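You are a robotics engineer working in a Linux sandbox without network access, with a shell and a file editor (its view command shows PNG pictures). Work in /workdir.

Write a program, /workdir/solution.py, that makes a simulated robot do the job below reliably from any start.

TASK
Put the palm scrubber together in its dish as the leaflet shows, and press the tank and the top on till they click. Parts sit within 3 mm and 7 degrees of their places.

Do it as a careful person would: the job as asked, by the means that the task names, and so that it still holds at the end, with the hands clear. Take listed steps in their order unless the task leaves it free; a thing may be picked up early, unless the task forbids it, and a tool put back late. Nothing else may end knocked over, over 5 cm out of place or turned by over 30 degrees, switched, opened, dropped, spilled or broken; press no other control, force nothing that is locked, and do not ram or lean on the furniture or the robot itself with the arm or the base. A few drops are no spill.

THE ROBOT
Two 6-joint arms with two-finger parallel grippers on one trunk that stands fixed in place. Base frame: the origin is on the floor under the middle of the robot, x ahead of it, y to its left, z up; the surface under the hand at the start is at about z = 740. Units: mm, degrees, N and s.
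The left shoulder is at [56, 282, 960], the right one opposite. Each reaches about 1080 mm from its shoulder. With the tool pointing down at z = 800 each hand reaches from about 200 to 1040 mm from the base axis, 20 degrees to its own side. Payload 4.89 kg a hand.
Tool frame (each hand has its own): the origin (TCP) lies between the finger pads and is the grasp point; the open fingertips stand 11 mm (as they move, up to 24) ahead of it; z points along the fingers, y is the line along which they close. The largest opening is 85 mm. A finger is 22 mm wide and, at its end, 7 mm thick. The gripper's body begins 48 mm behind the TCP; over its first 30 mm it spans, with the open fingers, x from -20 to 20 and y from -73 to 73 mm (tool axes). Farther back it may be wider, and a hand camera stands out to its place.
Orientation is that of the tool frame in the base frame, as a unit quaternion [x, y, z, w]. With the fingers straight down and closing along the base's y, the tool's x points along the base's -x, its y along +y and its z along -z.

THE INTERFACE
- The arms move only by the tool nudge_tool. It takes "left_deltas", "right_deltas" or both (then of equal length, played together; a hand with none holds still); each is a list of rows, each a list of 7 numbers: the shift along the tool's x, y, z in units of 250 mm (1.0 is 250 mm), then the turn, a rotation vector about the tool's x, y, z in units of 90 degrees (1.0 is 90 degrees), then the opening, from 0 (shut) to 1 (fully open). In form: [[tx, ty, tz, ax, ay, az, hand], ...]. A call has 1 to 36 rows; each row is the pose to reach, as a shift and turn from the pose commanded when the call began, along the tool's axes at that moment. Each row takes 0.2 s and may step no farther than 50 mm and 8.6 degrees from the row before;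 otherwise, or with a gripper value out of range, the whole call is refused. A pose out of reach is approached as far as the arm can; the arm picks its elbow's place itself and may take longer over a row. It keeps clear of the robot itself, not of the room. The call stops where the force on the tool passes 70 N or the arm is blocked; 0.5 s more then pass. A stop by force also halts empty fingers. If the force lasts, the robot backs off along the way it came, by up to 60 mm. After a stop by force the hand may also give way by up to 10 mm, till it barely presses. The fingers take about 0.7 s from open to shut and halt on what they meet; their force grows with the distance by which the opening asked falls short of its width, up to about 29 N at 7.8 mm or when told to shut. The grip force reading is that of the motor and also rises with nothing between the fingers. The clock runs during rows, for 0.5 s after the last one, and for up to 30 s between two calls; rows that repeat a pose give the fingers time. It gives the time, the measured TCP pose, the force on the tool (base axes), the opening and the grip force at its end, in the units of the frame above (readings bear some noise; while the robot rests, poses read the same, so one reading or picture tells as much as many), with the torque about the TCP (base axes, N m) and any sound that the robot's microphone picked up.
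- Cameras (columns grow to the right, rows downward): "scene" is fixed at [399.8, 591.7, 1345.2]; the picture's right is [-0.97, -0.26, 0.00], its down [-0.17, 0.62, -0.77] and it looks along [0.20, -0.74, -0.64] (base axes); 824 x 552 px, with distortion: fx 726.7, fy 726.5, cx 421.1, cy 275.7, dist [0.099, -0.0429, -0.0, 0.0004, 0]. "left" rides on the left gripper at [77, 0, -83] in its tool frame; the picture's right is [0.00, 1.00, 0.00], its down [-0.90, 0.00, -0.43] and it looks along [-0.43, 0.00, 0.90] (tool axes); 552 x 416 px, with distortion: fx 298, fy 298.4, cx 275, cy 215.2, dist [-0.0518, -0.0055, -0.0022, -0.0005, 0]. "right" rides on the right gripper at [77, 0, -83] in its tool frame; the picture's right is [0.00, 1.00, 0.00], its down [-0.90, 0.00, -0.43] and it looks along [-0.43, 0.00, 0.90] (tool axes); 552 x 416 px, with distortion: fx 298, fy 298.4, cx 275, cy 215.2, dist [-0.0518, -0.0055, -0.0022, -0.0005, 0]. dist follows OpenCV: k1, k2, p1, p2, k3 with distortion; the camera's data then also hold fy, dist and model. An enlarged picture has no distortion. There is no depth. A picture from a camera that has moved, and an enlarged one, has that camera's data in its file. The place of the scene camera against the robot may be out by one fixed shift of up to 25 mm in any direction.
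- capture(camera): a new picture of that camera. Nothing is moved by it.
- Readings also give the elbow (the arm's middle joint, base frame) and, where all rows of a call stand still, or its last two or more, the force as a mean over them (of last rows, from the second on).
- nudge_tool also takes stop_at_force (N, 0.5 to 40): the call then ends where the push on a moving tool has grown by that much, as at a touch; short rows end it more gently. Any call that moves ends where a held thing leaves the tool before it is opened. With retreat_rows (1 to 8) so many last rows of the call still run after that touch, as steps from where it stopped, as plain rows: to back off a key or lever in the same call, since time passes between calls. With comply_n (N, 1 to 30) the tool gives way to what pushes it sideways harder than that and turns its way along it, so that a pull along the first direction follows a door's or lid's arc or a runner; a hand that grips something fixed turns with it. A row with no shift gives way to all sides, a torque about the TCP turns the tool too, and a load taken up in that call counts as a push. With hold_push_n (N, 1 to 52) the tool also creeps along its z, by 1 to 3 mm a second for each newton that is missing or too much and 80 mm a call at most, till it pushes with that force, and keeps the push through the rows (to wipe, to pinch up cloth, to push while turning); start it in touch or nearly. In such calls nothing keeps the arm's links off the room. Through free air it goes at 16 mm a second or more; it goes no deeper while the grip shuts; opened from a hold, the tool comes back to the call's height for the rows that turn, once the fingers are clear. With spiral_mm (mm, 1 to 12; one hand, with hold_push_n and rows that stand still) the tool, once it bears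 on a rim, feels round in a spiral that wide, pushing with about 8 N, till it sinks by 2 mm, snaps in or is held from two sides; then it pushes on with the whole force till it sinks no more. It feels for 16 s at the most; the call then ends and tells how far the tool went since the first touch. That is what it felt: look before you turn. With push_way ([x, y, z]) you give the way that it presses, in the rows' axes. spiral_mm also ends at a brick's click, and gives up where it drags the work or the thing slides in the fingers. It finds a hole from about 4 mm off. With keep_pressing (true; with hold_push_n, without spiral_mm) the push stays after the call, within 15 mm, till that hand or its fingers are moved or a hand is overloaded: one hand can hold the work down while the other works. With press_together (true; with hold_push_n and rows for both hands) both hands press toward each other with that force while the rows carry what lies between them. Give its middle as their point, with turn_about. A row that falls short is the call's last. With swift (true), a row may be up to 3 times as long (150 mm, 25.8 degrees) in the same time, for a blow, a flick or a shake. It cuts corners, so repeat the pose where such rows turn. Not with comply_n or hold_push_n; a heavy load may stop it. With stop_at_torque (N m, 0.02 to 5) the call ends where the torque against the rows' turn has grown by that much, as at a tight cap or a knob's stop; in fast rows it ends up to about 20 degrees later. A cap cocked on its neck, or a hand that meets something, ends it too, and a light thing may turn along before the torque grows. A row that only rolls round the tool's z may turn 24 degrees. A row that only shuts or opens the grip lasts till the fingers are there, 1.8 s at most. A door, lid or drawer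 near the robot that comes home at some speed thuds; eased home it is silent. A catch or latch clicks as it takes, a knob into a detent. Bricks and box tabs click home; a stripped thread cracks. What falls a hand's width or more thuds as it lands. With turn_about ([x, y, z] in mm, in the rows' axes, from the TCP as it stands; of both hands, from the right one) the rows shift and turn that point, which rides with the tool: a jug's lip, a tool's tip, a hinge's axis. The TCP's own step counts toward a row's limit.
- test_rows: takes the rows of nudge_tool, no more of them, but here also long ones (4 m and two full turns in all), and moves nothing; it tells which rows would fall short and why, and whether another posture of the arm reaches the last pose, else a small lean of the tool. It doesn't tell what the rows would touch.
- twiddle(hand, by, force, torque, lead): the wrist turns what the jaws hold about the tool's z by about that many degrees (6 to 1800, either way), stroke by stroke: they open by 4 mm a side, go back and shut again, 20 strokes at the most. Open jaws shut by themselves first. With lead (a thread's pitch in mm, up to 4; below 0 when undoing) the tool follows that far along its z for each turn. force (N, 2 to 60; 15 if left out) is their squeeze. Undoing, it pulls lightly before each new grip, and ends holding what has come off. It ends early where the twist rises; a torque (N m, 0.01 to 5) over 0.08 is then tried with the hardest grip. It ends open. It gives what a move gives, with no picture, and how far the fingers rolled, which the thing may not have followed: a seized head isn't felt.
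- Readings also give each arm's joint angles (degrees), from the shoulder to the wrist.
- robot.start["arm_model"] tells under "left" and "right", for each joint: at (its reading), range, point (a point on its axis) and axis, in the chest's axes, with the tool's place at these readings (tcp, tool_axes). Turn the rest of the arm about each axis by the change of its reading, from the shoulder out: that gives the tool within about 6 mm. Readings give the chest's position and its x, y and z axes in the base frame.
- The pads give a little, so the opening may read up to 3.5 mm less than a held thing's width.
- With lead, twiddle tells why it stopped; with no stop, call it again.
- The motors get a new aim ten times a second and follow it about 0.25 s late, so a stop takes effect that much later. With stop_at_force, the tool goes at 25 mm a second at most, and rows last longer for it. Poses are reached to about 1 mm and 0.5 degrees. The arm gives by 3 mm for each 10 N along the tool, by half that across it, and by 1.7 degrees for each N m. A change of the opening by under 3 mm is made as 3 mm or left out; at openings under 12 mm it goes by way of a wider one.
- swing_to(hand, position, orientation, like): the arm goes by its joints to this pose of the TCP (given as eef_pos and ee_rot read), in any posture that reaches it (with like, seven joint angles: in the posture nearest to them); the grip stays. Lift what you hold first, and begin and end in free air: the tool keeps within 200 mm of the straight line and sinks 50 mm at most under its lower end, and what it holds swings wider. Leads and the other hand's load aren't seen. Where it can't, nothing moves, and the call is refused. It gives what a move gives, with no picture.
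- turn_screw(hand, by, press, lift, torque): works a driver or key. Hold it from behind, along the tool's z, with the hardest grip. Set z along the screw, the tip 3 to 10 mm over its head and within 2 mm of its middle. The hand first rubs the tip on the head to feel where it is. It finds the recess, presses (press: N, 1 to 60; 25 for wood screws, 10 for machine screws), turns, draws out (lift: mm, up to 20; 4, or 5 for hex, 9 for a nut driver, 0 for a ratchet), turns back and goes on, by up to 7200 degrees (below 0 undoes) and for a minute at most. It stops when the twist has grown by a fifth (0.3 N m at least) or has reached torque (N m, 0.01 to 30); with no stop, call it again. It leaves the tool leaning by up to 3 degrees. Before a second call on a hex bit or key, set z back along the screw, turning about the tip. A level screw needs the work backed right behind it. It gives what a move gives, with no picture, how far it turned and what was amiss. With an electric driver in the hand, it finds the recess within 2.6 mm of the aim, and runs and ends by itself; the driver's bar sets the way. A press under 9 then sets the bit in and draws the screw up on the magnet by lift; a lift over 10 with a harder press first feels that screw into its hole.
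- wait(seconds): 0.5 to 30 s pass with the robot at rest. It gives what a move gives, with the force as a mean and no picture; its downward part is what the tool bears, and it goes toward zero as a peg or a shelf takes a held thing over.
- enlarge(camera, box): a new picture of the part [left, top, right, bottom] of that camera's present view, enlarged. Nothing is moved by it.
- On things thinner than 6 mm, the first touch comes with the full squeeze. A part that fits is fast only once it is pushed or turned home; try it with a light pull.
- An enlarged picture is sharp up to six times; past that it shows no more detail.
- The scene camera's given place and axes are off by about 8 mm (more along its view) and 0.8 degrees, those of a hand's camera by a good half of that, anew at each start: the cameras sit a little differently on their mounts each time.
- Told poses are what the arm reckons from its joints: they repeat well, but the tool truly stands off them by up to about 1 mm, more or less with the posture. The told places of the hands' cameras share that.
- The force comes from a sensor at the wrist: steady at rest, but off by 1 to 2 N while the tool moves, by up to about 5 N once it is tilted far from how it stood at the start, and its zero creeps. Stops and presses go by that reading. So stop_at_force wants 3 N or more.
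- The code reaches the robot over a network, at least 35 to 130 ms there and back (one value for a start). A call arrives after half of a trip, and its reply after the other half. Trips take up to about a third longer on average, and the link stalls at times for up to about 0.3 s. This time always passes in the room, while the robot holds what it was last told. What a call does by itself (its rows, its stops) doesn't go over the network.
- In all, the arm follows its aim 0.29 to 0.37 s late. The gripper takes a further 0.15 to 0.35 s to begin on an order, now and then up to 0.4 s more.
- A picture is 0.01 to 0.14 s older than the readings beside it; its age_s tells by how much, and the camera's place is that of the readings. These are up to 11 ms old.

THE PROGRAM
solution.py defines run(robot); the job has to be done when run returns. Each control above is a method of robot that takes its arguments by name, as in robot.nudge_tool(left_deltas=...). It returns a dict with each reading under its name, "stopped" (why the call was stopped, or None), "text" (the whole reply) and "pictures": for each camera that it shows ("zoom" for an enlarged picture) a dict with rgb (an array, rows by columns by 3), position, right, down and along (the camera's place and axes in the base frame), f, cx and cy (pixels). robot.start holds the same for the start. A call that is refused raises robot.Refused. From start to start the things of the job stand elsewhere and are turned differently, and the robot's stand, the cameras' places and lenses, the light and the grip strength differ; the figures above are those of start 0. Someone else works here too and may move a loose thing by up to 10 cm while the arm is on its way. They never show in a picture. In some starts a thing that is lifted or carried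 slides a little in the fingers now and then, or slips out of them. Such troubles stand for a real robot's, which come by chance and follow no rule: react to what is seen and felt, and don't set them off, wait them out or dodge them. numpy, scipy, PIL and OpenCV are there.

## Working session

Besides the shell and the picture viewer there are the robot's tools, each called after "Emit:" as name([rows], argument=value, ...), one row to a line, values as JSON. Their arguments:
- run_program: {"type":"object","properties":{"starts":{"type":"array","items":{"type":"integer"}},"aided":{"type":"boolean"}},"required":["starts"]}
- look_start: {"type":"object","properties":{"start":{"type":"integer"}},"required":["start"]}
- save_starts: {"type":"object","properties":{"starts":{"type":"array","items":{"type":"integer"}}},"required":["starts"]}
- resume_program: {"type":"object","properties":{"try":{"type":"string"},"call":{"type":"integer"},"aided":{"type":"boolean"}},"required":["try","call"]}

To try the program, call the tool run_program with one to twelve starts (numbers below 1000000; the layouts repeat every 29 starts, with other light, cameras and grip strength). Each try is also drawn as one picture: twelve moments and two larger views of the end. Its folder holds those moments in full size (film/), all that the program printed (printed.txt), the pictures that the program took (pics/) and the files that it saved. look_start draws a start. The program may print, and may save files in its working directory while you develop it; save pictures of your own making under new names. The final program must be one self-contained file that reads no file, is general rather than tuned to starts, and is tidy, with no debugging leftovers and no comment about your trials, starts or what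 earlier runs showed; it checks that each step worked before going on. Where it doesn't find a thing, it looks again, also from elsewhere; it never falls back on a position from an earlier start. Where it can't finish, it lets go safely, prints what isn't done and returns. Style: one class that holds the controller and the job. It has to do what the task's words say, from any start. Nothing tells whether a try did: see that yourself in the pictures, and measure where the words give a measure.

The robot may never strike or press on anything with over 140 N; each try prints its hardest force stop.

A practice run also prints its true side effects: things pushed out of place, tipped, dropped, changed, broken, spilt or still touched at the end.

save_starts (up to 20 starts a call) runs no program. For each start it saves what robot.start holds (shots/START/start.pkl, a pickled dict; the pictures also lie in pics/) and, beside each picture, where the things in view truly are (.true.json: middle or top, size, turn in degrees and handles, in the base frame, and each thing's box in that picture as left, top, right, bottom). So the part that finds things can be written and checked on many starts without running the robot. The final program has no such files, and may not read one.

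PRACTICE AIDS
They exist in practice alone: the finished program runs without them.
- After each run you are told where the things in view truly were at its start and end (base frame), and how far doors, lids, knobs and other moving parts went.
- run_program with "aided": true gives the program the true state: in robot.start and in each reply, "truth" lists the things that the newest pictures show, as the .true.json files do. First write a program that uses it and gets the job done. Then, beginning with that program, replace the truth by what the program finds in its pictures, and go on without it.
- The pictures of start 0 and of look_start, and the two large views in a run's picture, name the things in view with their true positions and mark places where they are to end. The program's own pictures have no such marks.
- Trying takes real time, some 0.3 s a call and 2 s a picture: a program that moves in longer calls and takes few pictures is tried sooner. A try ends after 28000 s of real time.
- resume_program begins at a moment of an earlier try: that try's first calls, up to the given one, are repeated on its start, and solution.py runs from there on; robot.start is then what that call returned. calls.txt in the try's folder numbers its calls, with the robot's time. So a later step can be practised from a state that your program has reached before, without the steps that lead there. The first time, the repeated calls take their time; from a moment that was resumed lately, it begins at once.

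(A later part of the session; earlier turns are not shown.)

```bash
cd /workdir && cat src/a_head.py src/b_geom.py && cat build.sh dev/t26.py
```

```text
"""Assembles the palm scrubber in its dish: head, valve, seal, tank, spring, top.

The parts are round, so a pose is the middle of a part's foot and its axis; only the spring shows a spin as well.
Poses come from fitting a part's outline to the edges in the hand cameras' pictures.
Units: mm, degrees and N; the base frame, unless a name says otherwise.
"""
import re
from collections import namedtuple
from contextlib import suppress
from functools import lru_cache
from itertools import product

import cv2
import numpy as np
from scipy.linalg import block_diag
from scipy.ndimage import distance_transform_edt
from scipy.optimize import least_squares
from scipy.spatial.transform import Rotation

Pose = namedtuple("Pose", "foot axis spin", defaults=[0.0])
Tool = namedtuple("Tool", "place axes")
Grasp = namedtuple("Grasp", "tool held opening")
View = namedtuple("View", "rgb gradient eye axes f centre told tool opening")
Table = namedtuple("Table", "board axes near right left leaflet facing")
UP = np.array([0.0, 0.0, 1.0])
MAT_Z = 741.0
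BOARD_Z = 753.0
BOARD_HALF = np.array([95.0, 195.0])
LEAFLET_LEAN = 30.0
LEAFLET_HEIGHT = 270.0
CLUTTER_HEIGHT = 54.0
SIDE = {"left": 1, "right": -1}
DOWN = np.diag([-1.0, 1.0, -1.0])
WIDE_OPEN = 85.0

# Sections as (radius, height), anticlockwise.
SECTION = {
    "dish": [(0, 0), (43.5, 0), (45, 4.5), (39.4, 22.5), (30, 22.5), (26.8, 19.5), (26.8, 7), (0, 7)],
    "head": [(0, 0), (25.5, 0), (24, 20), (26.2, 20), (27, 20.8), (27, 26.2), (26.2, 27), (17, 27), (17, 39.2),
             (16.2, 40), (7.4, 40), (6.6, 39.2), (6.6, 27), (0, 27)],
    "valve": [(0, 0), (5, 0), (5.85, 0.9), (5.85, 20.1), (5, 21), (0, 21)],
    "seal": [(18.4, 0), (23.7, 0), (24.5, 0.8), (24.5, 5.2), (23.7, 6), (18.4, 6), (17.6, 5.2), (17.6, 0.8)],
    "tank": [(0, 37), (17.6, 37), (17.6, 1.5), (19.1, 0), (24.2, 0), (25, 0.8), (25, 37.5), (25, 40.7), (24.2, 41.5),
             (17, 41.5), (17, 51.2), (16.2, 52), (11.6, 52), (10.8, 51.2), (10.8, 42), (0, 42)],
    "spring": [(8.6, 0), (9.2, 0), (9.65, 0.5), (9.65, 19.2), (9.2, 19.7), (8.6, 19.7), (8.1, 19.2), (8.1, 0.5)],
    "top": [(0, 21), (17.6, 21), (17.6, 0), (22.2, 0), (23, 0.8), (23, 20.5), (21.5, 23.8), (17.5, 26.8),
            (10, 29.1), (0, 30)],
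}
# Corners of the section that show as lines even where they are not on the silhouette.
CREASES = {"dish": (3, 4, 5), "head": (11,), "valve": (), "seal": (), "tank": (6, 13), "spring": (), "top": (5,)}
BRISTLES = 20.0
WIRE_RADIUS, WIRE_PITCH = 0.77, 4.25
SMALL = ("valve", "spring")
REVERSIBLE = ("valve", "seal", "spring")
# The share of its outline that has to show before a part counts as seen.
SURE = {"dish": 0.65, "head": 0.65, "valve": 0.65, "seal": 0.65, "tank": 0.6, "spring": 0.55, "top": 0.65}
# The leaflet's order, with the height of each part's foot over the dish's foot, and the part that takes it.
SEAT = {"dish": 0.0, "head": 6.0, "valve": 33.0, "seal": 33.3, "tank": 40.0, "spring": 82.0, "top": 82.0}
SOCKET = {"head": "dish", "valve": "head", "seal": "head", "tank": "head", "spring": "tank", "top": "tank"}
CLICKING = ("tank", "top")
# How far each part slides into or over its socket.
TRAVEL = {"head": 16.0, "valve": 13.0, "seal": 12.7, "tank": 6.0, "spring": 10.0, "top": 10.0}
# How low over a seated part's foot the fingers that hold it can come.
LEDGE = {"head": 16.5, "valve": 14.5, "seal": 12.7, "tank": -7.0, "spring": 11.5, "top": -0.5}
# The width between the pads, the fingertips' height over the foot for mounting, and the middle of the widest zone.
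GRIP_WIDTH = {"head": 53.5, "valve": 12.0, "seal": 7.5, "tank": 49.5, "spring": 20.0, "top": 45.5}
GRIP_HEIGHT = {"head": 19.0, "valve": 11.0, "seal": 1.0, "tank": 20.0, "spring": 8.0, "top": 5.0}
WAIST = {"head": 22.0, "valve": 10.5, "seal": 3.0, "tank": 24.0, "spring": 10.0, "top": 10.0}
RADIUS = {name: max(r for r, _ in section) for name, section in SECTION.items()}
HEIGHT = {name: max(z for _, z in section) for name, section in SECTION.items()}


# ---------------------------------------------------------------- geometry

def unit(v):
    v = np.asarray(v, float)
    return v / np.maximum(np.linalg.norm(v, axis=-1, keepdims=True), 1e-12)


def angle(a, b):
    return float(np.degrees(np.arccos(np.clip(unit(a) @ unit(b), -1, 1))))


def turn(axis, degrees):
    return Rotation.from_rotvec(unit(axis) * np.radians(degrees)).as_matrix()


def swing(a, b):
    """The least rotation that takes direction a to direction b."""
    axis = np.cross(a, b)
    return turn(axis if np.linalg.norm(axis) > 1e-9 else frame(a)[:, 0], angle(a, b))


def heading(degrees):
    return np.array([np.cos(np.radians(degrees)), np.sin(np.radians(degrees)), 0.0])


def frame(z, toward=(0.8, 0.36, 0.48)):
    """Axes (as columns) with the given z, and x as near to `toward` as can be."""
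    y = unit(np.cross(z, toward))
    return np.column_stack([np.cross(y, z), y, z])


def grid(xs, ys):
    return np.stack(np.meshgrid(xs, ys, [0.0], indexing="ij"), -1)[:, :, 0]


def middle(name, pose):
    return pose.foot + pose.axis * HEIGHT[name] / 2


def about_middle(name, centre, axis):
    return Pose(np.asarray(centre, float) - axis * HEIGHT[name] / 2, axis)


def depth_below_middle(name, axis):
    r, z = np.array(SECTION[name]).T
    return float(np.max(r * np.hypot(axis[0], axis[1]) - (z - HEIGHT[name] / 2) * axis[2]))


def ground_level(z):
    """The height of the board or of the mat, whichever is nearer to z."""
    return BOARD_Z if z > (BOARD_Z + MAT_Z) / 2 else MAT_Z


@lru_cache(None)
def section_distance(name):
    """Signed distance to the section, on a 0.2 mm grid that reaches 20 mm beyond it."""
    solid = np.zeros((int(HEIGHT[name] * 5) + 200, int(RADIUS[name] * 5) + 100), np.uint8)
    cv2.fillPoly(solid, [np.round((np.array(SECTION[name]) + [0, 20]) * 5).astype(np.int32)], 1)
    return (cv2.distanceTransform(1 - solid, cv2.DIST_L2, 5) - cv2.distanceTransform(solid, cv2.DIST_L2, 5) + solid) / 5


def part_distance(name, pose, points):
    """Signed distance of points to a part; right up to 20 mm, and at least 20 beyond."""
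    grid = section_distance(name)
    offset = points - pose.foot
    z = offset @ pose.axis
    r = np.sqrt(np.maximum(np.einsum("...i,...i", offset, offset) - z * z, 0))
    return grid[np.clip(z * 5 + 100.5, 0, grid.shape[0] - 1).astype(int),
                np.minimum(r * 5 + 0.5, grid.shape[1] - 1).astype(int)]


def tip_ahead(opening):
    """How far the fingertips stand ahead of the TCP; they swing on 57 mm links."""
    return 57 * np.sqrt(1 - (opening / 114 - 0.094) ** 2) - 32.3


def outline(name, pose, eye, spacing):
    """Points on the lines that a part shows from `eye`, and the lines' directions there."""
    section = np.array(SECTION[name], float)
    run = np.roll(section, -1, 0) - section
    normal = unit(run[:, ::-1] * [1, -1])
    axes = frame(pose.axis, eye - pose.foot + 1e-6)
    ex, _, ez = (eye - pose.foot) @ axes
    points, tangents = [], []
    for i, (r, z) in enumerate(section):
        before, after = normal[i - 1], normal[i]
        if r > 0:
            a = np.linspace(0, 2 * np.pi, max(12, int(2 * np.pi * r / spacing)), endpoint=False)
            faces = [n[0] * (ex * np.cos(a) - r) + n[1] * (ez - z) > 0 for n in (before, after)]
            convex = before[0] * after[1] - before[1] * after[0] > 0
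            a = a[(faces[0] ^ faces[1]) & convex | faces[0] & faces[1] & (i in CREASES[name])]
            points.append(np.column_stack([r * np.cos(a), r * np.sin(a), np.full(len(a), z)]))
            tangents.append(np.column_stack([-np.sin(a), np.cos(a), 0 * a]))
        count = int(np.linalg.norm(run[i]) / spacing)
        cos = (after[0] * r - after[1] * (ez - z)) / (after[0] * ex) if after[0] > 0.01 else 2
        if count and abs(cos) < 1:
            on = section[i] + run[i] * (np.arange(count)[:, None] + 0.5) / count
            for sin in (np.sqrt(1 - cos * cos), -np.sqrt(1 - cos * cos)):
                points.append(np.column_stack([on[:, 0] * cos, on[:, 0] * sin, on[:, 1]]))
                tangents.append(np.tile(unit([run[i, 0] * cos, run[i, 0] * sin, run[i, 1]]), (count, 1)))
    points, tangents = np.vstack(points) @ axes.T + pose.foot, np.vstack(tangents) @ axes.T
    seen = ~behind_part(name, pose, points, eye)
    return points[seen], tangents[seen]


def wire_outline(pose, eye, spacing):
    """The like for the spring, a helix whose first and last turns are flat."""
    radius, rise = RADIUS["spring"] - WIRE_RADIUS, HEIGHT["spring"] - 2 * WIRE_RADIUS
    turns = np.arange(-1, rise / WIRE_PITCH + 1, spacing / (np.pi * radius))
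    a = 2 * np.pi * turns + pose.spin
    wire = np.column_stack([radius * np.cos(a), radius * np.sin(a), WIRE_RADIUS + np.clip(WIRE_PITCH * turns, 0, rise)])
    wire = wire @ frame(pose.axis).T + pose.foot - eye
    tangents = unit(np.gradient(wire, axis=0))
    flank = WIRE_RADIUS * unit(np.cross(tangents, wire))
    points = np.vstack([wire + flank, wire - flank])
    along = unit(points) @ wire.T
    covered = np.sum(wire ** 2, 1) - along ** 2 < WIRE_RADIUS ** 2 + spacing ** 2 / 2
    seen = ~np.any(covered & (along < np.linalg.norm(points, axis=1)[:, None] - 1.5 * WIRE_RADIUS), 1)
    return points[seen] + eye, np.vstack([tangents, tangents])[seen]


def behind_part(name, pose, points, eye):
    steps = np.concatenate([[0.6, 1.2], np.arange(2, 12, 1.0), np.arange(12, 100, 2.5)])
    rays = points[:, None] + unit(eye - points)[:, None] * steps[:, None]
    return part_distance(name, pose, rays).min(1) < -0.15


# ---------------------------------------------------------------- pictures

def mounted(told, mount):
    """A camera's true place and axes (as rows), from the told ones and its shift and turn on the mount."""
    eye, axes = told
    return eye + mount[:3] @ axes, Rotation.from_rotvec(mount[3:]).as_matrix().T @ axes


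def make_view(rgb, eye, axes, f, centre, told=None, tool=None, opening=None):
    rgb = rgb.astype(np.float32)
    smooth = blur(rgb, 1.0)
    gradient = [cv2.Sobel(smooth, -1, 1, 0) / 8, cv2.Sobel(smooth, -1, 0, 1) / 8]
    return View(rgb, gradient, eye, axes, f, np.array(centre, float), told, tool, opening)


def picture_view(picture, mount=np.zeros(6), tool=None, opening=None):
    """The view of a picture that has no distortion."""
    axes = Rotation.from_matrix([picture[k] for k in ("right", "down", "along")]).as_matrix()
    told = np.array(picture["position"], float), axes
    return make_view(picture["rgb"], *mounted(told, mount), picture["f"], (picture["cx"], picture["cy"]),
                     told, tool, opening)


def project(view, points):
    local = (points - view.eye) @ view.axes.T
    return local[..., :2] / np.maximum(local[..., 2:], 1.0) * view.f + view.centre


def on_level(view, pixels, z):
    """Where the rays through pixels meet the level z."""
    flat = (np.asarray(pixels, float) - view.centre) / view.f
    rays = np.concatenate([flat, np.ones(flat.shape[:-1] + (1,))], -1) @ view.axes
    return view.eye + rays * (z - view.eye[2]) / rays[..., 2:]


def pixels_per_mm(view, point):
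    return view.f / ((point - view.eye) @ view.axes[2])


def sample(image, pixels, border=cv2.BORDER_REPLICATE):
    """Values of an image at an array (rows by columns by 2) of pixel places."""
    return cv2.remap(image, pixels.astype(np.float32), None, cv2.INTER_LINEAR, borderMode=border)


def blur(image, sigma):
    return cv2.GaussianBlur(image, (0, 0), sigma)


def disc(radius):
    size = 2 * max(1, int(round(radius))) + 1
    return cv2.getStructuringElement(cv2.MORPH_ELLIPSE, (size, size))


def ramp(value, low, high):
    return np.clip((value - low) / (high - low), 0, 1)


def in_sight(view, points):
    """Which points lie inside the picture and are not behind the fingers."""
    pixels = project(view, points)
    seen = np.all((pixels > 3) & (pixels < np.array(view.rgb.shape[1::-1]) - 4), -1)
    if view.tool is None:
        return seen
    place, axes = view.tool
    eye = (view.eye - place) @ axes
    rays = (points - view.eye) @ axes + 1e-9
    half, tip = view.opening / 2, tip_ahead(view.opening)
    boxes = [([-12, half - 0.8, tip - 40], [12, half + 9, tip + 1]),
             ([-8, half + 7, tip - 40], [8, half + 15, tip - 2]),
             ([-21, half + 1, -90], [21, half + 60, tip - 36])]
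    for (low, high), side in product(boxes, ([1, 1, 1], [1, -1, 1])):
        a, b = (np.multiply(low, side) - eye) / rays, (np.multiply(high, side) - eye) / rays
        enter, leave = np.minimum(a, b).max(-1), np.maximum(a, b).min(-1)
        seen &= ~((enter < leave) & (enter < 1) & (leave > 0))
    return seen


def visible_outline(name, pose, view, spacing, others=()):
    """The outline's points, their pixels, and the normals to the outline in the picture."""
    if name == "spring":
        points, tangents = wire_outline(pose, view.eye, spacing)
    else:
        points, tangents = outline(name, pose, view.eye, spacing)
    seen = in_sight(view, points)
    for other, other_pose in others:
        seen &= ~behind_part(other, other_pose, points, view.eye)
    if name == "head" and pose.axis @ unit(view.eye - pose.foot) > 0.4:
        seen &= (points - pose.foot) @ pose.axis > BRISTLES - 0.1
    points, tangents = points[seen], tangents[seen]
    pixels = project(view, points)
    along = unit(project(view, points + 0.05 * tangents) - pixels)
    return points, pixels, along[:, ::-1] * [1, -1]


def redness(view):
    """A view in which only the edges of red things are left."""
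    return view._replace(gradient=[np.dstack([g[..., 0] - g[..., 1], g[..., 0] - g[..., 2]]) for g in view.gradient])


def match_edges(name, pose, view, reach, others=()):
    """Looks across the outline for edges within `reach` mm.

    Gives the outline's points, the directions across it, how far the edge lies that way, and its strength (0 to 1).
    """
    points, pixels, normals = visible_outline(name, pose, view, RADIUS[name] / 22, others)
    if len(points) == 0:
        return points, points, np.zeros(0), np.zeros(0)
    local = (points - view.eye) @ view.axes.T
    across = np.column_stack([normals, -np.sum(normals * local[:, :2], 1) / local[:, 2]]) @ view.axes
    scale = np.linalg.norm(across, axis=1) * view.f / local[:, 2]
    span = int(np.ceil(max(reach * np.median(scale), 2)))
    steps = np.arange(-span - 1, span + 2)
    places = pixels[:, None] + normals[:, None] * steps[:, None]
    gx, gy = (sample(g, places) for g in view.gradient)
    nx, ny = normals[:, 0, None, None], normals[:, 1, None, None]
    cross, along = np.linalg.norm(gx * nx + gy * ny, axis=2), np.linalg.norm(gy * nx - gx * ny, axis=2)
    low, mid, high = cross[:, :-2], cross[:, 1:-1], cross[:, 2:]
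    clear = np.maximum(mid - 1.5 * along[:, 1:-1] - 1.0, 0)
    strength = clear / (clear + 3.0) * ((mid >= low) & (mid > high))
    best = np.argmax(strength * np.exp(-0.7 * (steps[1:-1] / span) ** 2), 1)
    low, mid, high, strength = (v[np.arange(len(best)), best] for v in (low, mid, high, strength))
    offset = steps[1:-1][best] + np.clip(0.5 * (high - low) / np.maximum(2 * mid - low - high, 1e-6), -0.5, 0.5)
    return points, unit(across), offset / scale, strength


def pose_terms(name, pose, points, across):
    """How far points move across the outline for a shift of the part (3) and a turn about its middle (3)."""
    return np.column_stack([across, np.cross(points - middle(name, pose), across) @ frame(pose.axis)])


def stepped(name, pose, step):
    axis = Rotation.from_rotvec(frame(pose.axis)[:, :2] @ step[3:5]).apply(pose.axis)
    return about_middle(name, middle(name, pose) + step[:3], axis)._replace(spin=pose.spin + step[5])


def robust_step(terms, offsets, strength, scale, prior_terms, prior_offsets):
    """Least squares that lets go of edges which disagree by much more than `scale`."""
    step = np.zeros(terms.shape[1])
    for width in scale * np.array([4, 2, 1.5, 1, 1, 1]):
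        weight = strength / (1 + ((offsets - terms @ step) / width) ** 2) ** 2 / 0.3 ** 2
        step = np.linalg.solve((terms.T * weight) @ terms + prior_terms.T @ prior_terms,
                               (terms.T * weight) @ offsets + prior_terms.T @ prior_offsets)
    return step


def fit(name, pose, views, others=(), prior=None):
    """Fits a part's pose to the edges in some views. Gives the pose and its support.

    A prior is (pose, axes, spread of the middle along these axes in mm, spread of the tilt about them in degrees).
    Upside down a part shows few lines, which are easily met by chance; that counts for less unless bristles show.
    """
    if name == "spring":
        pose = max((pose._replace(spin=spin) for spin in np.radians(range(0, 360, 36))),
                   key=lambda spun: sum(support(name, spun, view, others) for view in views))
    for reach in (min(3, RADIUS[name] / 5), min(2, RADIUS[name] / 6), 1.2, 0.7, 0.4, 0.4):
        points, across, offsets, strength = (
            np.concatenate(v) for v in zip(*(match_edges(name, pose, view, reach, others) for view in views)))
        prior_terms, prior_offsets = np.diag([0.3, 0.3, 0.3, 4, 4, 1]), np.zeros(6)
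        if prior:
            wanted, axes, shift, tilt = prior
            spread = np.concatenate([shift, np.radians(tilt)])
            terms = block_diag(axes.T, axes.T @ frame(pose.axis) * [1, 1, 0])
            gap = np.concatenate([(middle(name, wanted) - middle(name, pose)) @ axes,
                                  np.cross(pose.axis, wanted.axis) @ axes])
            prior_terms = np.vstack([prior_terms, terms / spread[:, None]])
            prior_offsets = np.concatenate([prior_offsets, gap / spread])
        pose = stepped(name, pose, robust_step(pose_terms(name, pose, points, across), offsets, strength,
                                               0.15 + reach / 5, prior_terms, prior_offsets))
    share = np.mean([support(name, pose, view, others) for view in views])
    if pose.axis[2] < -0.5 and name not in REVERSIBLE:
        share += 0.25 if name == "head" and tufted(pose, views[0]) else -0.12
    return pose, share


def support(name, pose, view, others=()):
    """The share of a part's outline that has an edge on it; less if only a short piece of the outline shows."""
    _, _, offsets, strength = match_edges(name, pose, view, 0.5, others)
    return float(np.sum(ramp(strength, 0, 0.4) * ramp(np.abs(offsets), 0.6, 0.25)) / max(len(offsets), 100))


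def tufted(pose, view):
    """Whether a part's underside looks rough all over, as the tips of bristles do."""
    span = np.arange(-15.5, 16)
    light = np.log(sample(view.rgb, project(view, pose.foot + grid(span, span) @ frame(pose.axis).T))[..., 1] + 8)
    return light.reshape(4, 8, 4, 8).std((1, 3)).min() > 0.09


def directions(step, most=180):
    """Directions about `step` degrees apart, from straight up to `most` degrees away from it."""
    found = []
    for tilt in np.radians(np.arange(0, most + 1, step)):
        count = max(1, round(360 * np.sin(tilt) / step))
        found += [UP * np.cos(tilt) + heading(360 * k / count) * np.sin(tilt) for k in range(count)]
    return found


def edge_field(view, sigma):
    """Thin edges as blurred vectors at twice their angle, so that opposite contrasts agree."""
    gx, gy = view.gradient
    field = np.dstack([np.sum(gx * gx - gy * gy, 2), np.sum(2 * gx * gy, 2)])
    size = np.sqrt(np.linalg.norm(field, axis=2)) + 1e-3
    ridge = np.maximum(size - blur(size, 2.0) - 0.3, 0)
    return blur(field * (ridge / (size + 4) / size ** 2)[..., None], sigma)


def slide(name, poses, view, reach, others=()):
    """Slides each pose across the view, by up to `reach` mm, to where it meets most edges. Gives scores and middles."""
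    scale = pixels_per_mm(view, middle(name, poses[0]))
    grain = max(0.35 + RADIUS[name] / 40, reach / 20)
    field = edge_field(view, max(grain * scale, 1.0))
    count = int(reach / grain)
    shifts = grain * np.array([s for s in product(range(-count, count + 1), repeat=2) if np.hypot(*s) <= count + 0.5])
    scores, middles = np.zeros(len(poses)), np.array([middle(name, pose) for pose in poses])
    for i, pose in enumerate(poses):
        _, pixels, normals = visible_outline(name, pose, view, RADIUS[name] / 9, others)
        if len(pixels) > 8:
            nx, ny = normals.T
            met = sample(field, pixels[None] + scale * shifts[:, None], cv2.BORDER_CONSTANT)
            score = np.einsum("spk,kp->s", met, [nx * nx - ny * ny, 2 * nx * ny]) / (len(pixels) + 40)
            scores[i] = score.max()
            middles[i] += shifts[np.argmax(score)] @ view.axes[:2]
    return scores, middles


def search(name, poses, views, reach, others=(), prior=None):
    """The best fit that starts within `reach` mm of one of some rough poses, and its support."""
    best, share = fit(name, poses[0], views, others, prior)
    for _ in range(2):
        scores, middles = zip(*(slide(name, poses, view, reach, others) for view in views))
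        ranked = np.argsort(-sum(scores))
        upright = [i for i in ranked if poses[i].axis[2] > 0.8]
        for i in dict.fromkeys([0, *upright[:3], *ranked[:5]]):
            rays = [unit(m[i] - view.eye) for m, view in zip(middles, views)]
            across = [np.eye(3) - 0.998 * np.outer(ray, ray) for ray in rays]
            centre = np.linalg.solve(sum(across), sum(a @ m[i] for a, m in zip(across, middles)))
            pose, met = fit(name, about_middle(name, centre, poses[i].axis), views, others, prior)
            if met > share + 0.015:
                best, share = pose, met
        if share > 0.85:
            break
        poses, reach = [about_middle(name, middle(name, best), frame(best.axis) @ d) for d in directions(6, 12)], 5
    return best, share


def calibration(name, views, poses):
    """The shift and turn of a hand camera on its mount that make its sightings of a part agree, and their misfits."""
    seen = [(view.axes @ (middle(name, pose) - view.eye), view.axes @ pose.axis) for view, pose in zip(views, poses)]

    def misfits(x):
        rows = []
        for view, (centre, axis) in zip(views, seen):
            eye, axes = mounted(view.told, x[:6])
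            shift = (axes @ (x[6:9] - eye) - centre * (1 + x[11])) @ frame(unit(centre))
            tilt = np.degrees(axes @ unit([x[9], x[10], 1]) - axis)[:2]
            rows.append(np.concatenate([shift / [0.15, 0.15, 0.4], tilt / 0.4]))
        return np.array(rows)

    def with_priors(x, level):
        rest = [] if level is None else [(x[8] - depth_below_middle(name, unit([x[9], x[10], 1])) - level) / 0.2]
        return np.concatenate([misfits(x).ravel(), x[:3] / 5, x[3:6] / 0.01, x[11:] / 0.01, rest])

    best = np.concatenate([np.zeros(6), middle(name, poses[0]), poses[0].axis[:2], [0]])
    best = least_squares(with_priors, best, x_scale="jac", args=[None]).x
    bottom = best[8] - depth_below_middle(name, unit([best[9], best[10], 1]))
    best = least_squares(with_priors, best, x_scale="jac", args=[ground_level(bottom)]).x
    return best[:6], np.abs(misfits(best)).max(1)
#!/bin/bash
cd /workdir
if [ "$1" = final ]; then cat src/*.py | grep -v '^ *trace(' > solution.py; else cat src/*.py dev/z_dev.py > solution.py; fi
if [ "$1" = drop ]; then sed -i 's/^_DROP = \[\]/_DROP = list(SEAT)/; s/^_MOST = 8/_MOST = 14/' solution.py; fi
python3 -m py_compile solution.py && wc -l solution.py
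import sys; A=sys.argv[1:]; sys.argv=['x']
__name__='x'; exec(open('/workdir/dev/show.py').read()); __name__='__main__'
from multiprocessing import Pool
cv2.setNumThreads(1)
M=pickle.load(open('/tmp/mosaics.pkl','rb'))
def one(k):
    r,S=M[k]; v=unpack(S['views'][0]); t0=Table(*S['result'])
    g=[(1,1,1),(.8,1,1.25),(1.2,1,.8),(1.5,1.5,1.5),(.6,.6,.6)][k%5]
    v=v._replace(rgb=np.clip(v.rgb*np.float32(g),0,255)); a=time.time(); t=find_table(v); a=time.time()-a
    return [k,find_board(v)[2],a,*(t.board-t0.board)[:2],angle(t.axes[0],t0.axes[0]),t.near-t0.near,t.right-t0.right,t.left-t0.left,t.leaflet[0]-t0.leaflet[0],angle(t.facing,t0.facing)]
with Pool(2) as P: D=np.array(P.map(one,range(len(M))))
print(np.percentile(D[:,1:],[0,5,50,95,100],axis=0))
for d in D:
    if np.abs(d[3:]).max()>6: print(M[int(d[0])][0],d)
for a in (5,13,21,29,37):
    v=mosaic([runpic('043_start210',i) for i in range(a,a+6)]); t=find_table(v); print(find_board(v)[2],t and np.array([*t.board,t.near,t.right,t.left,*t.leaflet]))
```

```bash
cd /workdir && cat src/d_plan.py
```

```text
# ---------------------------------------------------------------- the arm and its room

def arm_plane(hand, place, way):
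    """For a tool at `place` that points `way`: the arm's root, its wrist, and the normal of the plane it bends in."""
    root = np.array([60.0, 420.0 * SIDE[hand], 960.0])
    wrist = place - 242 * way
    x, y, _ = wrist - root
    bearing = np.arctan2(y, x) + SIDE[hand] * np.arcsin(133 / max(np.hypot(x, y), 133))
    return root, wrist, heading(np.degrees(bearing) + 90)


def unrolled(hand, place, way):
    """The tool's axes with the last joint in the middle of its range."""
    return frame(way, np.cross(arm_plane(hand, place, way)[2], way))


def roll(hand, tool):
    x, y, _ = tool.axes[:, 0] @ unrolled(hand, tool.place, tool.axes[:, 2])
    return float(np.degrees(np.arctan2(y, x)))


def wrist_joints(hand, tool):
    """The arm's root and its three wrist joints, from the forearm out."""
    root, wrist, normal = arm_plane(hand, tool.place, tool.axes[:, 2])
    bend = wrist + 100 * unit(np.cross(normal, tool.axes[:, 2]))
    return np.array([root, bend + 133 * SIDE[hand] * normal, bend, wrist])


def in_reach(hand, tool, spare=0):
    root, forearm_end = wrist_joints(hand, tool)[:2]
    return 200 < np.linalg.norm(forearm_end - root) < 805 - spare and abs(roll(hand, tool)) < 171


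def path(hand, start, end, step):
    """Tool poses along a straight line, at most `step` mm and 7 degrees apart, that keep the last joint in range."""
    ways, rolls = (start.axes[:, 2], end.axes[:, 2]), (roll(hand, start), roll(hand, end))
    count = int(np.linalg.norm(end.place - start.place) / step) + 1
    while True:
        tools = []
        for t in np.arange(1, count + 1) / count:
            place, way = start.place + t * (end.place - start.place), unit(ways[0] + t * (ways[1] - ways[0]))
            tools.append(Tool(place, turn(way, rolls[0] + t * (rolls[1] - rolls[0])) @ unrolled(hand, place, way)))
        widest = max(np.linalg.norm(turn_between(a, b)) for a, b in zip([start] + tools, tools))
        if widest <= 7:
            return tools
        count = int(count * widest / 7) + 1


def turn_between(start, end):
    """The rotation vector, in degrees and in the first tool pose's axes, that leads to the second."""
    return np.degrees(Rotation.from_matrix(start.axes.T @ end.axes).as_rotvec())


def shifted(tool, shift):
    return Tool(tool.place + shift, tool.axes)


def to_tool(tool, pose):
    return Pose((pose.foot - tool.place) @ tool.axes, pose.axis @ tool.axes)


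def from_tool(tool, pose):
    return Pose(tool.place + tool.axes @ pose.foot, tool.axes @ pose.axis)


@lru_cache(None)
def hand_balls(opening):
    """Balls (x, y, z, radius; tool frame) for the fingers, the gripper's body, the camera and its line of sight."""
    half, tip = opening / 2, tip_ahead(opening)
    finger = [(x, half + y, tip - z, 0) for x, y, z in product((-11, -5.5, 0, 5.5, 11), (0, 7.5), (0, 8, 16, 30))]
    finger += [(0, half + 7, tip - z, 8) for z in (11, 20, 29)]
    finger += [(0, half + 10, tip - 50, 19), (0, half / 2 + 32, -62, 22)]
    body = [(0, 0, -75, 30), (-33, 0, -85, 20), (0, 0, -112, 46), (0, 0, -150, 46), (0, 0, -195, 48), (0, 0, -280, 50)]
    camera = [(84, 0, -97, 23), (58, 0, -115, 14), (50, 0, -44, 4), (31, 0, -16, 4)]
    return np.vstack([finger, np.multiply(finger, [1, -1, 1, 1]), body, camera])


def beyond(*gaps):
    """The signed distance to a box-like solid, from the distances beyond each of its faces."""
    gaps = np.array(gaps)
    return np.linalg.norm(np.maximum(gaps, 0), axis=0) + np.minimum(gaps.max(0), 0)


def board_margin(table, points):
    """How far inside the board's edge points lie."""
    return np.min(BOARD_HALF - np.abs((points - table.board) @ table.axes)[..., :2], -1)


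def over_ground(table, points):
    return np.minimum(points[:, 2] - MAT_Z, beyond(-board_margin(table, points), points[:, 2] - BOARD_Z))


def off_things(table, parts, points):
    """Distance of points to the parts, the leaflet and whatever stands beside the mat."""
    y, height = points[:, 1], points[:, 2] - MAT_Z
    face = unit(table.facing + UP * np.tan(np.radians(LEAFLET_LEAN)))
    gaps = [beyond((points - table.leaflet) @ face - 3, height - LEAFLET_HEIGHT),
            beyond(np.minimum(y - table.right + 8, table.left + 4 - y), height - CLUTTER_HEIGHT)]
    for name, pose in parts:
        offset = points - middle(name, pose)
        gap = beyond(np.linalg.norm(np.cross(offset, pose.axis), axis=1) - RADIUS[name],
                     np.abs(offset @ pose.axis) - HEIGHT[name] / 2)
        gaps.append(np.maximum(gap, part_distance(name, pose, points)) if name in ("dish", "head") else gap)
    return np.min(gaps, 0)


def clearance(hand, tool, opening, table, parts):
    """The least room between the hand and the ground, and between the hand and the things on it."""
    balls = hand_balls(round(opening))
    centres = np.vstack([tool.place + balls[:, :3] @ tool.axes.T, wrist_joints(hand, tool)[1:]])
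    radii = np.append(balls[:, 3], [60] * 3)
    return np.min(over_ground(table, centres) - radii), np.min(off_things(table, parts, centres) - radii)


def lowest(name, pose):
    return middle(name, pose)[2] - depth_below_middle(name, pose.axis)


def highest(name, pose):
    return middle(name, pose)[2] + depth_below_middle(name, -pose.axis)


def settled(name, pose, eye):
    """A pose measured from `eye`, made to rest flat on the board or the mat if it nearly does."""
    centre, ground = middle(name, pose), ground_level(lowest(name, pose))
    for axis in [UP, -UP] + [unit(pose.axis * [1, 1, 0])] * (name in SMALL):
        gap = centre[2] - depth_below_middle(name, axis) - ground
        if angle(axis, pose.axis) < 3.5 and abs(gap) < 4:
            return about_middle(name, centre - gap * (eye - centre) / (eye - centre)[2], axis)
    return pose


def grips(name, purpose):
    """Poses in the tool frame in which to hold a part, to "mount" it, to "stand" it up or to "lay" it down.

    Each comes from the angle between tool and part, and from where the fingertips' lower corner lies:
    how far above the part's foot and how far beside its axis.
    """
    deep = min(RADIUS[name] * 0.83, 12)
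    low, waist = GRIP_HEIGHT[name], WAIST[name]
    if purpose == "mount":
        shapes = [(25, low, 2)] if name == "seal" else [(0, low, 11), (12, low, 7), (24, low, 5)]
    else:
        shapes = []
        for pitch in (40, 50) if purpose == "stand" else (90, 75, 105, 135):
            sin, cos = np.sin(np.radians(pitch)), np.cos(np.radians(pitch))
            beside = max(22 * cos, 0) - deep
            shapes.append((pitch, max(2, waist - 11 * sin + (beside - 11 * cos) * cos / sin), beside))
    held = []
    for (pitch, height, beside), side, y in product(shapes, (1, -1), (-20.6, 20.6) if name == "seal" else (0,)):
        axis, outward = (turn([0, side, 0], pitch) @ v for v in (-UP, [side, 0, 0]))
        corner = np.array([11 * side, y, tip_ahead(GRIP_WIDTH[name])])
        held.append(Pose(corner - axis * height - outward * beside, axis))
    return held


def best_tool(hand, held, pose, opening, table, parts):
    """The cost and the tool pose of the easiest way to have a part, held so, at `pose`; the pose is None if none."""
    best = np.inf, None
    for spin in range(0, 360, 15):
        axes = turn(pose.axis, spin) @ frame(pose.axis, (0, 1, 0.001)) @ frame(held.axis, (0, 1, 0)).T
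        tool = Tool(pose.foot - axes @ held.foot, axes)
        lean = angle(axes[:, 2], -UP)
        approach = [shifted(tool, -axes[:, 2] * back) for back in (0, 20, 45)]
        if lean > 60 or not all(in_reach(hand, t) for t in (tool, shifted(approach[-1], UP * 80))):
            continue
        ground, room = np.min([clearance(hand, t, opening, table, parts) for t in approach], 0)
        cost = abs(roll(hand, tool)) / 50 + lean / 20 - min(room, 12) - min(ground, 1)
        if ground > -0.5 and room > 0.5 and cost < best[0]:
            best = cost, tool
    return best


def grasps(hand, name, pose, purpose, table, parts):
    """The ways to take a part for some purpose, the best first."""
    found = []
    for held, (spare, penalty) in product(grips(name, purpose), ((14, 0), (7, 4))):
        opening = GRIP_WIDTH[name] + spare - 3 * (name == "seal")
        cost, tool = best_tool(hand, held, pose, opening, table, parts)
        if tool:
            slant = angle(held.axis, -UP) if purpose == "mount" else 0
            found.append((cost + penalty + slant / 4, Grasp(tool, held, opening)))
    return [grasp for _, grasp in sorted(found, key=lambda f: f[0])]


def stopover(hand, name, held, near, table, parts):
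    """A tool pose that sets a held part on a free spot of the board: upright if the grip allows, else on its side."""
    upright = angle(held.axis, -UP) < 65
    spots = table.board + grid(np.arange(-75, 76, 15.0), np.arange(-165, 166, 15.0)).reshape(-1, 3) @ table.axes.T
    free = off_things(table, parts, spots + UP * 3) - RADIUS[name] * (1 if upright else 1.5)
    margin = board_margin(table, spots) - RADIUS[name]
    cost = np.linalg.norm(spots - near, axis=1) / 10 - np.minimum(free, 45) - np.minimum(margin, 30)
    for i in np.argsort(cost):
        if free[i] < 8 or margin[i] < 3:
            continue
        for axis in [UP] if upright else [heading(a) for a in (180, 150, 210, 120, 240, 90, 270)]:
            pose = about_middle(name, spots[i] + UP * depth_below_middle(name, axis), axis)
            ease, tool = best_tool(hand, held, pose, GRIP_WIDTH[name] + 14, table, parts)
            if ease < -3 and grasps(hand, name, pose, "mount" if upright else "stand", table, parts):
                return tool
    return None
```

```bash
cd /workdir && sed -n 1,400p src/e_job.py
```

```text
# ---------------------------------------------------------------- the job

class Setback(Exception):
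    """A step did not work out."""


class ScrubberJob:
    """Drives the arms, one at a time, and puts the scrubber together."""

    def __init__(self, robot):
        self.robot = robot
        self.troubles = Setback, robot.Refused, np.linalg.LinAlgError, cv2.error
        self.readings = robot.start
        # For each hand: its commanded pose and opening, its camera in the tool frame, and that camera's mounting error.
        self.aim, self.opening, self.cameras, self.mounts = {}, {}, {}, {}
        for hand in SIDE:
            self.hand = hand
            tool = self.tool()
            eye, axes = picture_view(robot.start["pictures"][hand]).told
            self.aim[hand], self.opening[hand] = tool, WIDE_OPEN
            self.cameras[hand] = (eye - tool.place) @ tool.axes, axes @ tool.axes
        # What is known of the work: where the parts are, which are mounted, and which have clicked.
        self.table, self.poses, self.stack, self.clicked = None, {}, ["dish"], set()
        self.dish_measured, self.dish_drawn = False, np.zeros(3)
        self.working_on, self.presses, self.regrips = None, 0, 0
        # The part in the fingers; in the tool frame, its pose and the way that was up when it was taken.
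        self.load, self.held, self.plumb = None, None, None

    # ------------------------------------------------------------ moving

    def tool(self):
        return Tool(np.array(self.readings[self.hand + "_eef_pos"], float),
                    Rotation.from_quat(self.readings[self.hand + "_ee_rot"]).as_matrix())

    def width(self):
        return self.readings[self.hand + "_grip_width"]

    def move(self, tool, step=35.0, rest=0, **options):
        """Takes the working hand straight to a pose. Tells whether it got there without a stop."""
        return self.play(path(self.hand, self.aim[self.hand], tool, step) + [tool] * rest, **options)

    def play(self, tools, **options):
        """Takes the working hand through poses, one to a row, and minds the load and the clicks on the way."""
        for first in range(0, len(tools), 16):
            start, leg = self.aim[self.hand], tools[first:first + 16]
            rows = [[*((t.place - start.place) @ start.axes / 250), *(turn_between(start, t) / 90),
                     self.opening[self.hand] / WIDE_OPEN] for t in leg]
            reply = self.readings = self.robot.nudge_tool(**{self.hand + "_deltas": np.array(rows).tolist()}, **options)
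            self.follow(leg[-1], reply["stopped"] or "commanded" in reply["text"] or "hold_push_n" in options)
            if re.search(r"heard:.*(snap|click)", reply["text"]):
                self.clicked.add(self.working_on)
            if self.load and self.width() < GRIP_WIDTH[self.load] - 4:
                self.load = None
                raise Setback("it slipped out of the fingers")
            if reply["stopped"]:
                return False
        return True

    def follow(self, wanted, reset):
        """Keeps track of the commanded pose, which rows start from and the measured pose only hints at."""
        measured = self.tool()
        gap, twist = measured.place - wanted.place, turn_between(wanted, measured)
        share = 1.0 if reset or np.linalg.norm(gap) > 2.5 else 0.4
        self.aim[self.hand] = Tool(wanted.place + share * gap,
                                   wanted.axes @ Rotation.from_rotvec(np.radians(share * twist)).as_matrix())

    def feel(self, tool, force=4.0, step=5.0):
        """Goes slowly toward a pose and stops at a touch. Gives how far it fell short."""
        self.move(tool, step, stop_at_force=force)
        return np.linalg.norm(self.tool().place - tool.place)

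    def set_fingers(self, opening):
        self.opening[self.hand] = opening
        self.move(self.aim[self.hand])

    def others(self, *names):
        return [(name, pose) for name, pose in self.poses.items() if name not in names and name != self.load]

    def bottom(self, tool):
        """The height of the lowest point of the hand and its load."""
        balls = hand_balls(round(min(self.width(), self.opening[self.hand])))
        low = np.min(tool.place[2] + balls[:, :3] @ tool.axes[2] - balls[:, 3])
        return min(low, lowest(self.load, from_tool(tool, self.held))) if self.load else low

    def carry(self, tool):
        """Takes the load to a pose. As far as the way is free it stays low over the board, where a fall does least."""
        start, things = self.aim[self.hand], self.others()
        if self.bottom(start) < BOARD_Z + 12 and len(self.poses) == len(SEAT):
            way = [shifted(t, UP * (BOARD_Z + 12 - self.bottom(t))) for t in [start, *path(self.hand, start, tool, 20)]]
            centres = np.array([middle(self.load, from_tool(t, self.held)) for t in way])
            size = np.hypot(RADIUS[self.load], HEIGHT[self.load] / 2)
            room = np.minimum(off_things(self.table, things, centres) - size,
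                              [clearance(self.hand, t, self.width(), self.table, things)[1] for t in way])
            free = np.cumprod(room[1:] > np.minimum(room[:-1] + 2, 12))
            trace("carry", self.load, free.sum(), len(free), room[:3])
            if self.play(path(self.hand, start, way[0], 8) + way[1:1 + free.sum()]) and free.all():
                self.move(tool, 8)
                return
        self.travel(tool)

    def travel(self, tool, opening=None):
        """Goes up, over everything on the table and clear of the leaflet, and gently down to a pose."""
        start, things = self.aim[self.hand], self.others()
        level = max([MAT_Z + CLUTTER_HEIGHT] + [highest(*thing) for thing in things]) + 12
        ends = [shifted(t, UP * max(level - self.bottom(t), 0)) for t in (start, tool)]
        sag = max(level - 4 - self.bottom(t) for t in path(self.hand, *ends, 30))
        ends = [shifted(t, UP * max(sag, 0)) for t in ends]

        def room(route):
            tools = [t for leg in zip(route, route[1:]) for t in path(self.hand, *leg, 30)]
            return min(10, *(clearance(self.hand, t, self.width(), self.table, [])[1] for t in tools))

        detours = [[ends[0], *(shifted(t, self.table.facing * back) for t in ends), ends[1]] for back in (60, 140)]
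        route = max([ends, *detours], key=room)
        if route[0].place[2] > start.place[2] + 1:
            self.move(route[0], 15)
        if opening is not None:
            self.opening[self.hand] = opening
        for waypoint in route[1:]:
            if not self.move(waypoint, 25 if self.load else 40):
                raise Setback("the arm was stopped on its way")
        if route[-1].place[2] > tool.place[2] + 1 and self.feel(tool) > 3:
            raise Setback("something is in the hand's way")

    def park(self):
        """Takes the empty hand up and out to its own side."""
        here = self.aim[self.hand]
        if here.place[2] < 950:
            self.move(shifted(here, [-20, 0, 970 - here.place[2]]), 25)
        self.opening[self.hand] = WIDE_OPEN
        self.move(Tool(np.array([420.0, 500.0 * SIDE[self.hand], 970.0]), DOWN), 45)

    def switch_to(self, hand):
        if hand != self.hand:
            self.park()
            self.hand = hand

    def use(self, hand):
        """Makes a hand the working one, with the other out of the way and its camera calibrated."""
        self.switch_to(hand)
        if hand not in self.mounts:
            self.calibrate()

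    def reaches(self, hand, name, spare=25):
        return in_reach(hand, Tool(np.array([*self.poses[name].foot[:2], 900]), DOWN), spare)

    def hand_for(self, name):
        """The hand that reaches a part and, if it can be, the dish too."""
        return max(SIDE, key=lambda hand: (
            self.reaches(hand, name), self.reaches(hand, "dish"),
            self.reaches(hand, name, 70) + self.reaches(hand, "dish", 70), hand == self.hand))

    # ------------------------------------------------------------ looking

    def picture(self, box):
        picture = self.robot.enlarge(camera=self.hand, box=[float(v) for v in box])["pictures"]["zoom"]
        return picture_view(picture, self.mounts.get(self.hand, np.zeros(6)), self.tool(), self.width())

    def look(self, point, half):
        """A close view, from where the hand is, of what lies within `half` mm of a point."""
        tool, lens = self.tool(), self.robot.start["pictures"][self.hand]
        eye, axes = self.cameras[self.hand]
        eye, axes = mounted((tool.place + tool.axes @ eye, axes @ tool.axes.T), self.mounts.get(self.hand, np.zeros(6)))
        *flat, depth = axes @ (point - eye)
        flat = np.array(flat) / depth
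        size = np.array(lens["rgb"].shape[1::-1], float)
        reach = size / size[1] * np.clip(lens["f"] * half / depth, size[1] / 12, size[1] / 2 - 1)
        centre = (lens["cx"], lens["cy"]) + lens["f"] * flat * (1 + lens.get("dist", [0])[0] * flat @ flat)
        centre = np.clip(centre, reach + 0.1, size - reach - 0.1)
        return self.picture([*(centre - reach), *(centre + reach)])

    def vantage(self, point, axes, ray, distance):
        """The tool pose from which the camera sees a point along a ray (x and y over z, tool axes), or None."""
        tool = Tool(point - axes @ (unit([*ray, 1]) * distance + self.cameras[self.hand][0]), axes)
        if in_reach(self.hand, tool) and min(clearance(self.hand, tool, WIDE_OPEN, self.table, self.others())) > 15:
            return tool
        return None

    def stereo(self, *spots):
        """For each spot (a point and a half width), two close views from its two sides."""
        pairs = [((-0.25, -0.33), (-0.25, 0.33)), ((-0.5, -0.33), (-0.5, 0.33)),
                 ((-0.5, 0.0), (-0.5, -0.6 * SIDE[self.hand]))]
        for distance, rays in product((245, 290), pairs):
            tools = [self.vantage(spots[0][0], DOWN, ray, distance) for ray in rays]
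            if all(tools):
                views = []
                for tool in sorted(tools, key=lambda t: np.linalg.norm(t.place - self.aim[self.hand].place)):
                    self.travel(tool, WIDE_OPEN)
                    views.append([self.look(*spot) for spot in spots])
                return list(zip(*views))
        raise Setback("there is no place to look from")

    def calibrate(self):
        """Finds how the working hand's camera sits on its mount, by looking at one part from all round."""
        ways = [(UP, 0, (-0.3, -0.35), 250), (UP, 0, (-0.3, 0.35), 250), ((1, 0, 0), 20, (-0.2, 0), 260),
                (UP, 65, (-0.3, 0), 235), ((0, 1, 0), 22, (-0.3, 0), 260), (UP, -65, (-0.3, 0), 235),
                ((1, 0, 0), -20, (-0.2, 0), 260), (UP, 0, (-0.1, 0), 330)]
        for name in sorted(self.poses, key=RADIUS.get, reverse=True):
            centre = middle(name, self.poses[name])
            tools = [self.vantage(centre, turn(axis, by) @ DOWN, ray, far)
                     or self.vantage(centre, turn(axis, by) @ DOWN, ray, far + 60) for axis, by, ray, far in ways]
            if name in (*self.stack[1:], *SMALL) or self.poses[name].axis[2] < 0.8 or tools.count(None) > 2:
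                continue
            guesses, sightings = [about_middle(name, centre, axis) for axis in directions(12, 36)], []
            for tool in filter(None, tools):
                self.travel(tool, WIDE_OPEN)
                view = self.look(centre, RADIUS[name] + 25)
                pose, share = search(name, guesses, [view], 28, self.hiding("dish"))
                if share > SURE[name] + 0.1:
                    sightings.append((view, pose))
            while len(sightings) >= 5:
                mount, misfits = calibration(name, *zip(*sightings))
                trace("calibration", self.hand, name, mount[:3], np.degrees(mount[3:]), misfits)
                if misfits.max() < 4:
                    self.mounts[self.hand] = mount
                    return
                del sightings[np.argmax(misfits)]
        raise Setback("the hand's camera could not be calibrated")

    def view_from_above(self, point):
        tool = Tool(np.array([point[0] - 38, point[1], 1118.0]), DOWN)
        while not in_reach(self.hand, tool):
            tool = shifted(tool, 10 * unit([450, 430 * SIDE[self.hand], 1118] - tool.place))
        if self.table:
            self.travel(tool, None if self.load else WIDE_OPEN)
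        else:
            self.move(tool, 45)
        height, width = self.robot.start["pictures"][self.hand]["rgb"].shape[:2]
        return mosaic([self.picture(np.array([u, v, u + 0.335, v + 0.335]) * [width, height, width, height])
                       for v, u in product((0.315, 0.0), (0.3325, 0.015, 0.65))])

    def find_work(self):
        """Looks down from one place after another till the board shows, and takes the hand on its side."""
        for hand in SIDE:
            self.hand = hand
            self.park()
        for point in ((650, 0), (650, -200), (650, 200), (800, 0), (500, 0)):
            self.table = find_table(self.view_from_above(point))
            if self.table:
                self.switch_to("left" if self.table.board[1] > 0 else "right")
                return
        raise Setback("the board is not to be seen")

    def surveys(self, sought=None):
        """Looks over the table from one place after another and notes where the parts seem to lie. Yields their names.

        The part that is sought comes last, so that none of the others is taken for it.
        """
        for x, y in ((0, 0), (-40, 90), (-40, -90), (70, 0)):
            view = self.view_from_above(((self.table.near + self.table.leaflet[0]) / 2 + x, self.table.board[1] + y))
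            if x == y == 0:
                self.table = find_table(view) or self.table
            likely, found = likeness(view, self.table), {}
            for name in sorted(likely, key=lambda n: n == sought != "dish"):
                if name in self.stack[1:] or name == self.load:
                    continue
                riders = self.stack[1:] if name == "dish" else ()
                places = candidates(view, self.table, likely[name], name, found)
                pose = find_part(view, name, places, self.poses.get(name), riders)
                if not pose and name == sought != "dish":
                    places = candidates(view, self.table, likely[name], name, {}, self.poses["dish"])
                    pose = find_part(view, name, places, under=self.hiding(name))
                if pose:
                    self.note(name, pose)
                    found.update({n: self.poses[n] for n in (name, *riders)})
            yield set(found)

    def survey(self, wanted):
        """Looks over the table till the wanted parts have shown. Tells whether they all have."""
        missing = set(wanted)
        for found in self.surveys():
            missing -= found
            if not missing:
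                break
        return not missing

    def note(self, name, pose):
        """Notes a part's pose. If its ends look alike and it has toppled, its top points away from the board."""
        if name == "dish":
            if not self.dish_measured or np.linalg.norm((pose.foot - self.poses["dish"].foot)[:2]) > 6:
                self.place_stack(pose)
                self.dish_measured = False
            return
        if name in REVERSIBLE:
            centre, before = middle(name, pose), self.poses.get(name)
            if abs(pose.axis[2]) > 0.3:
                top = UP
            elif before and abs(before.axis @ pose.axis) > 0.8 and np.linalg.norm(middle(name, before) - centre) < 40:
                top = before.axis
            else:
                top = self.table.axes @ ((centre - self.table.board) @ self.table.axes / [*BOARD_HALF, np.inf]) ** 5
            pose = about_middle(name, centre, pose.axis if pose.axis @ top >= 0 else -pose.axis)
        self.poses[name] = pose

    def place_stack(self, dish):
        self.poses["dish"] = dish
        self.poses.update({name: self.seat(name) for name in self.stack})

    def seat(self, name, base="dish"):
        foot, axis, _ = self.poses[base]
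        return Pose(foot + axis * (SEAT[name] - SEAT[base]), axis)

    def measure_dish(self, views, name):
        """Fits the dish, which bears the stack and perhaps the named part, to some views. Tells whether it is there."""
        dish = self.poses["dish"]
        above = [(other, self.poses[other]) for other in {*self.stack, name} - {"dish"}]
        guesses = [dish] + [about_middle("dish", middle("dish", dish), axis) for axis in directions(9, 18)]
        pose, share = search("dish", guesses, views, 14, above)
        if angle(pose.axis, UP) < 3:
            level = Pose(np.array([*pose.foot[:2], ground_level(pose.foot[2])]), UP)
            pose, share = fit("dish", pose, views, above, (level, np.eye(3), [3, 3, 0.3], [0.005] * 3))
        trace("inspect dish", share, error("dish", pose))
        if share < SURE["dish"] * (0.75 if above else 1):
            return False
        self.place_stack(pose)
        self.dish_measured = True
        return True

    def inspect(self, name):
        """Measures a part closely where it is thought to be, and the dish if it is on it. Tells whether it is there."""
        self.use(self.hand_for(name))
        centre, dish = middle(name, self.poses[name]), self.poses["dish"].foot
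        close, wide = (centre, RADIUS[name] * 1.3 + 22), ((centre + dish) / 2, 68)
        on_dish = np.linalg.norm((centre - dish)[:2]) < 25
        if on_dish:
            pairs = self.stereo(wide, close) if name in SMALL else self.stereo(wide)
            if not self.measure_dish(pairs[0], name):
                return False
            if name == "dish":
                return True
        else:
            pairs = self.stereo(close)
        views = pairs[-1]
        if name == "valve":
            views = [redness(view) for view in views]
        for step, reach in ((18, 14), (8, 22)):
            guesses = [self.poses[name]] + [about_middle(name, centre, axis) for axis in stances(name, step)]
            pose, share = search(name, guesses, views, reach, self.hiding(name))
            if not 0.2 < share < SURE[name]:
                break
        if name in SMALL and (on_dish or abs(pose.axis[2]) < 0.4):
            # In their holes or on their sides these show little of their tilt, so the natural one is tried too.
            lying = about_middle(name, middle(name, pose), unit(pose.axis * [1, 1, 0]))
            natural = self.seat(name) if on_dish else lying
            natural, met = search(name, [natural], views, 14, self.hiding(name),
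                                  (natural, np.eye(3), [9] * 3, [0.02, 0.02, 9]))
            trace("natural", met, error(name, natural), "free", share, error(name, pose))
            pose, share = (natural, met) if met > share - (0.1 if on_dish else 0.02) else (pose, share)
        if not on_dish:
            pose = settled(name, pose, (views[0].eye + views[1].eye) / 2)
        trace("inspect", name, share, error(name, pose))
        if share >= SURE[name]:
            self.note(name, pose)
        return share >= SURE[name]

    def hiding(self, name):
        """The mounted parts that may stand between the camera and a part."""
        return [(other, self.poses[other]) for other in self.stack if other != name]

    def locate(self, name):
        """Measures a part where it was last; failing that, wherever it shows from above, or on the dish."""
        if name in self.poses and self.inspect(name):
            return
        if any(name in found and self.inspect(name) for found in self.surveys(name)):
            return
        self.poses[name] = self.seat(name)
        if not self.inspect(name):
            raise Setback("it is not to be seen")

    def sight_load(self):
        """Measures how the load sits in the fingers. Tells whether it can be mounted so."""
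        name, tool = self.load, self.tool()
        expected = from_tool(tool, self.held)
        centre = middle(name, expected)
        views = [self.look(centre, RADIUS[name] * 1.3 + 10)]
        # The closing fingers may shove a part along the table, the seal most of all, but they do not lift it.
        level = frame(tool.axes @ self.plumb, tool.axes[:, 0])
        turns = [about_middle(name, centre, turn(tool.axes[:, 1], a) @ expected.axis) for a in range(-30, 31, 6)]
        firm = search(name, [expected], views, 3, prior=(expected, level, [1, 1, 0.05], [1, 0.4, 1]))
        slid = search(name, [expected], views, 10, prior=(expected, tool.axes, [1, 1, 1], [1, 1, 1]))
        turned = search(name, [slid[0]] + turns, views, 10, prior=(expected, tool.axes, [2, 1, 2], [1, 4, 1]))
        pose, share = [firm, slid, turned][np.argmax([firm[1], slid[1] - 0.08, turned[1] - 0.14])]
        trace("load", name, "choice", [f[0] is pose for f in (firm, slid, turned)].index(True), *[(f[1], (middle(name, f[0]) - centre) @ tool.axes, angle(f[0].axis, expected.axis)) for f in (firm, slid, turned)], error(name, pose))
        if share < SURE[name] * 0.75:
            return False
        self.held = to_tool(tool, pose)
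        shift = middle(name, pose) - centre
        if name == "seal":
            shift = shift @ level[:, 2]
        return angle(pose.axis, expected.axis) < 5 and np.linalg.norm(shift) < (2.5 if name in REVERSIBLE else 10)

    def sight_socket(self, name):
        """Measures the part that is to take the load. Tells whether it is where it was."""
        socket = SOCKET[name]
        expected = self.poses[socket]
        view = self.look(expected.foot + expected.axis * HEIGHT[socket] * 0.7, RADIUS[socket] + 16)
        hiding = self.hiding(socket) + [(name, from_tool(self.tool(), self.held))]
        pose, share = search(socket, [expected], [view], 8, hiding, (expected, np.eye(3), [3, 3, 0.15], [0.1, 0.1, 1]))
```

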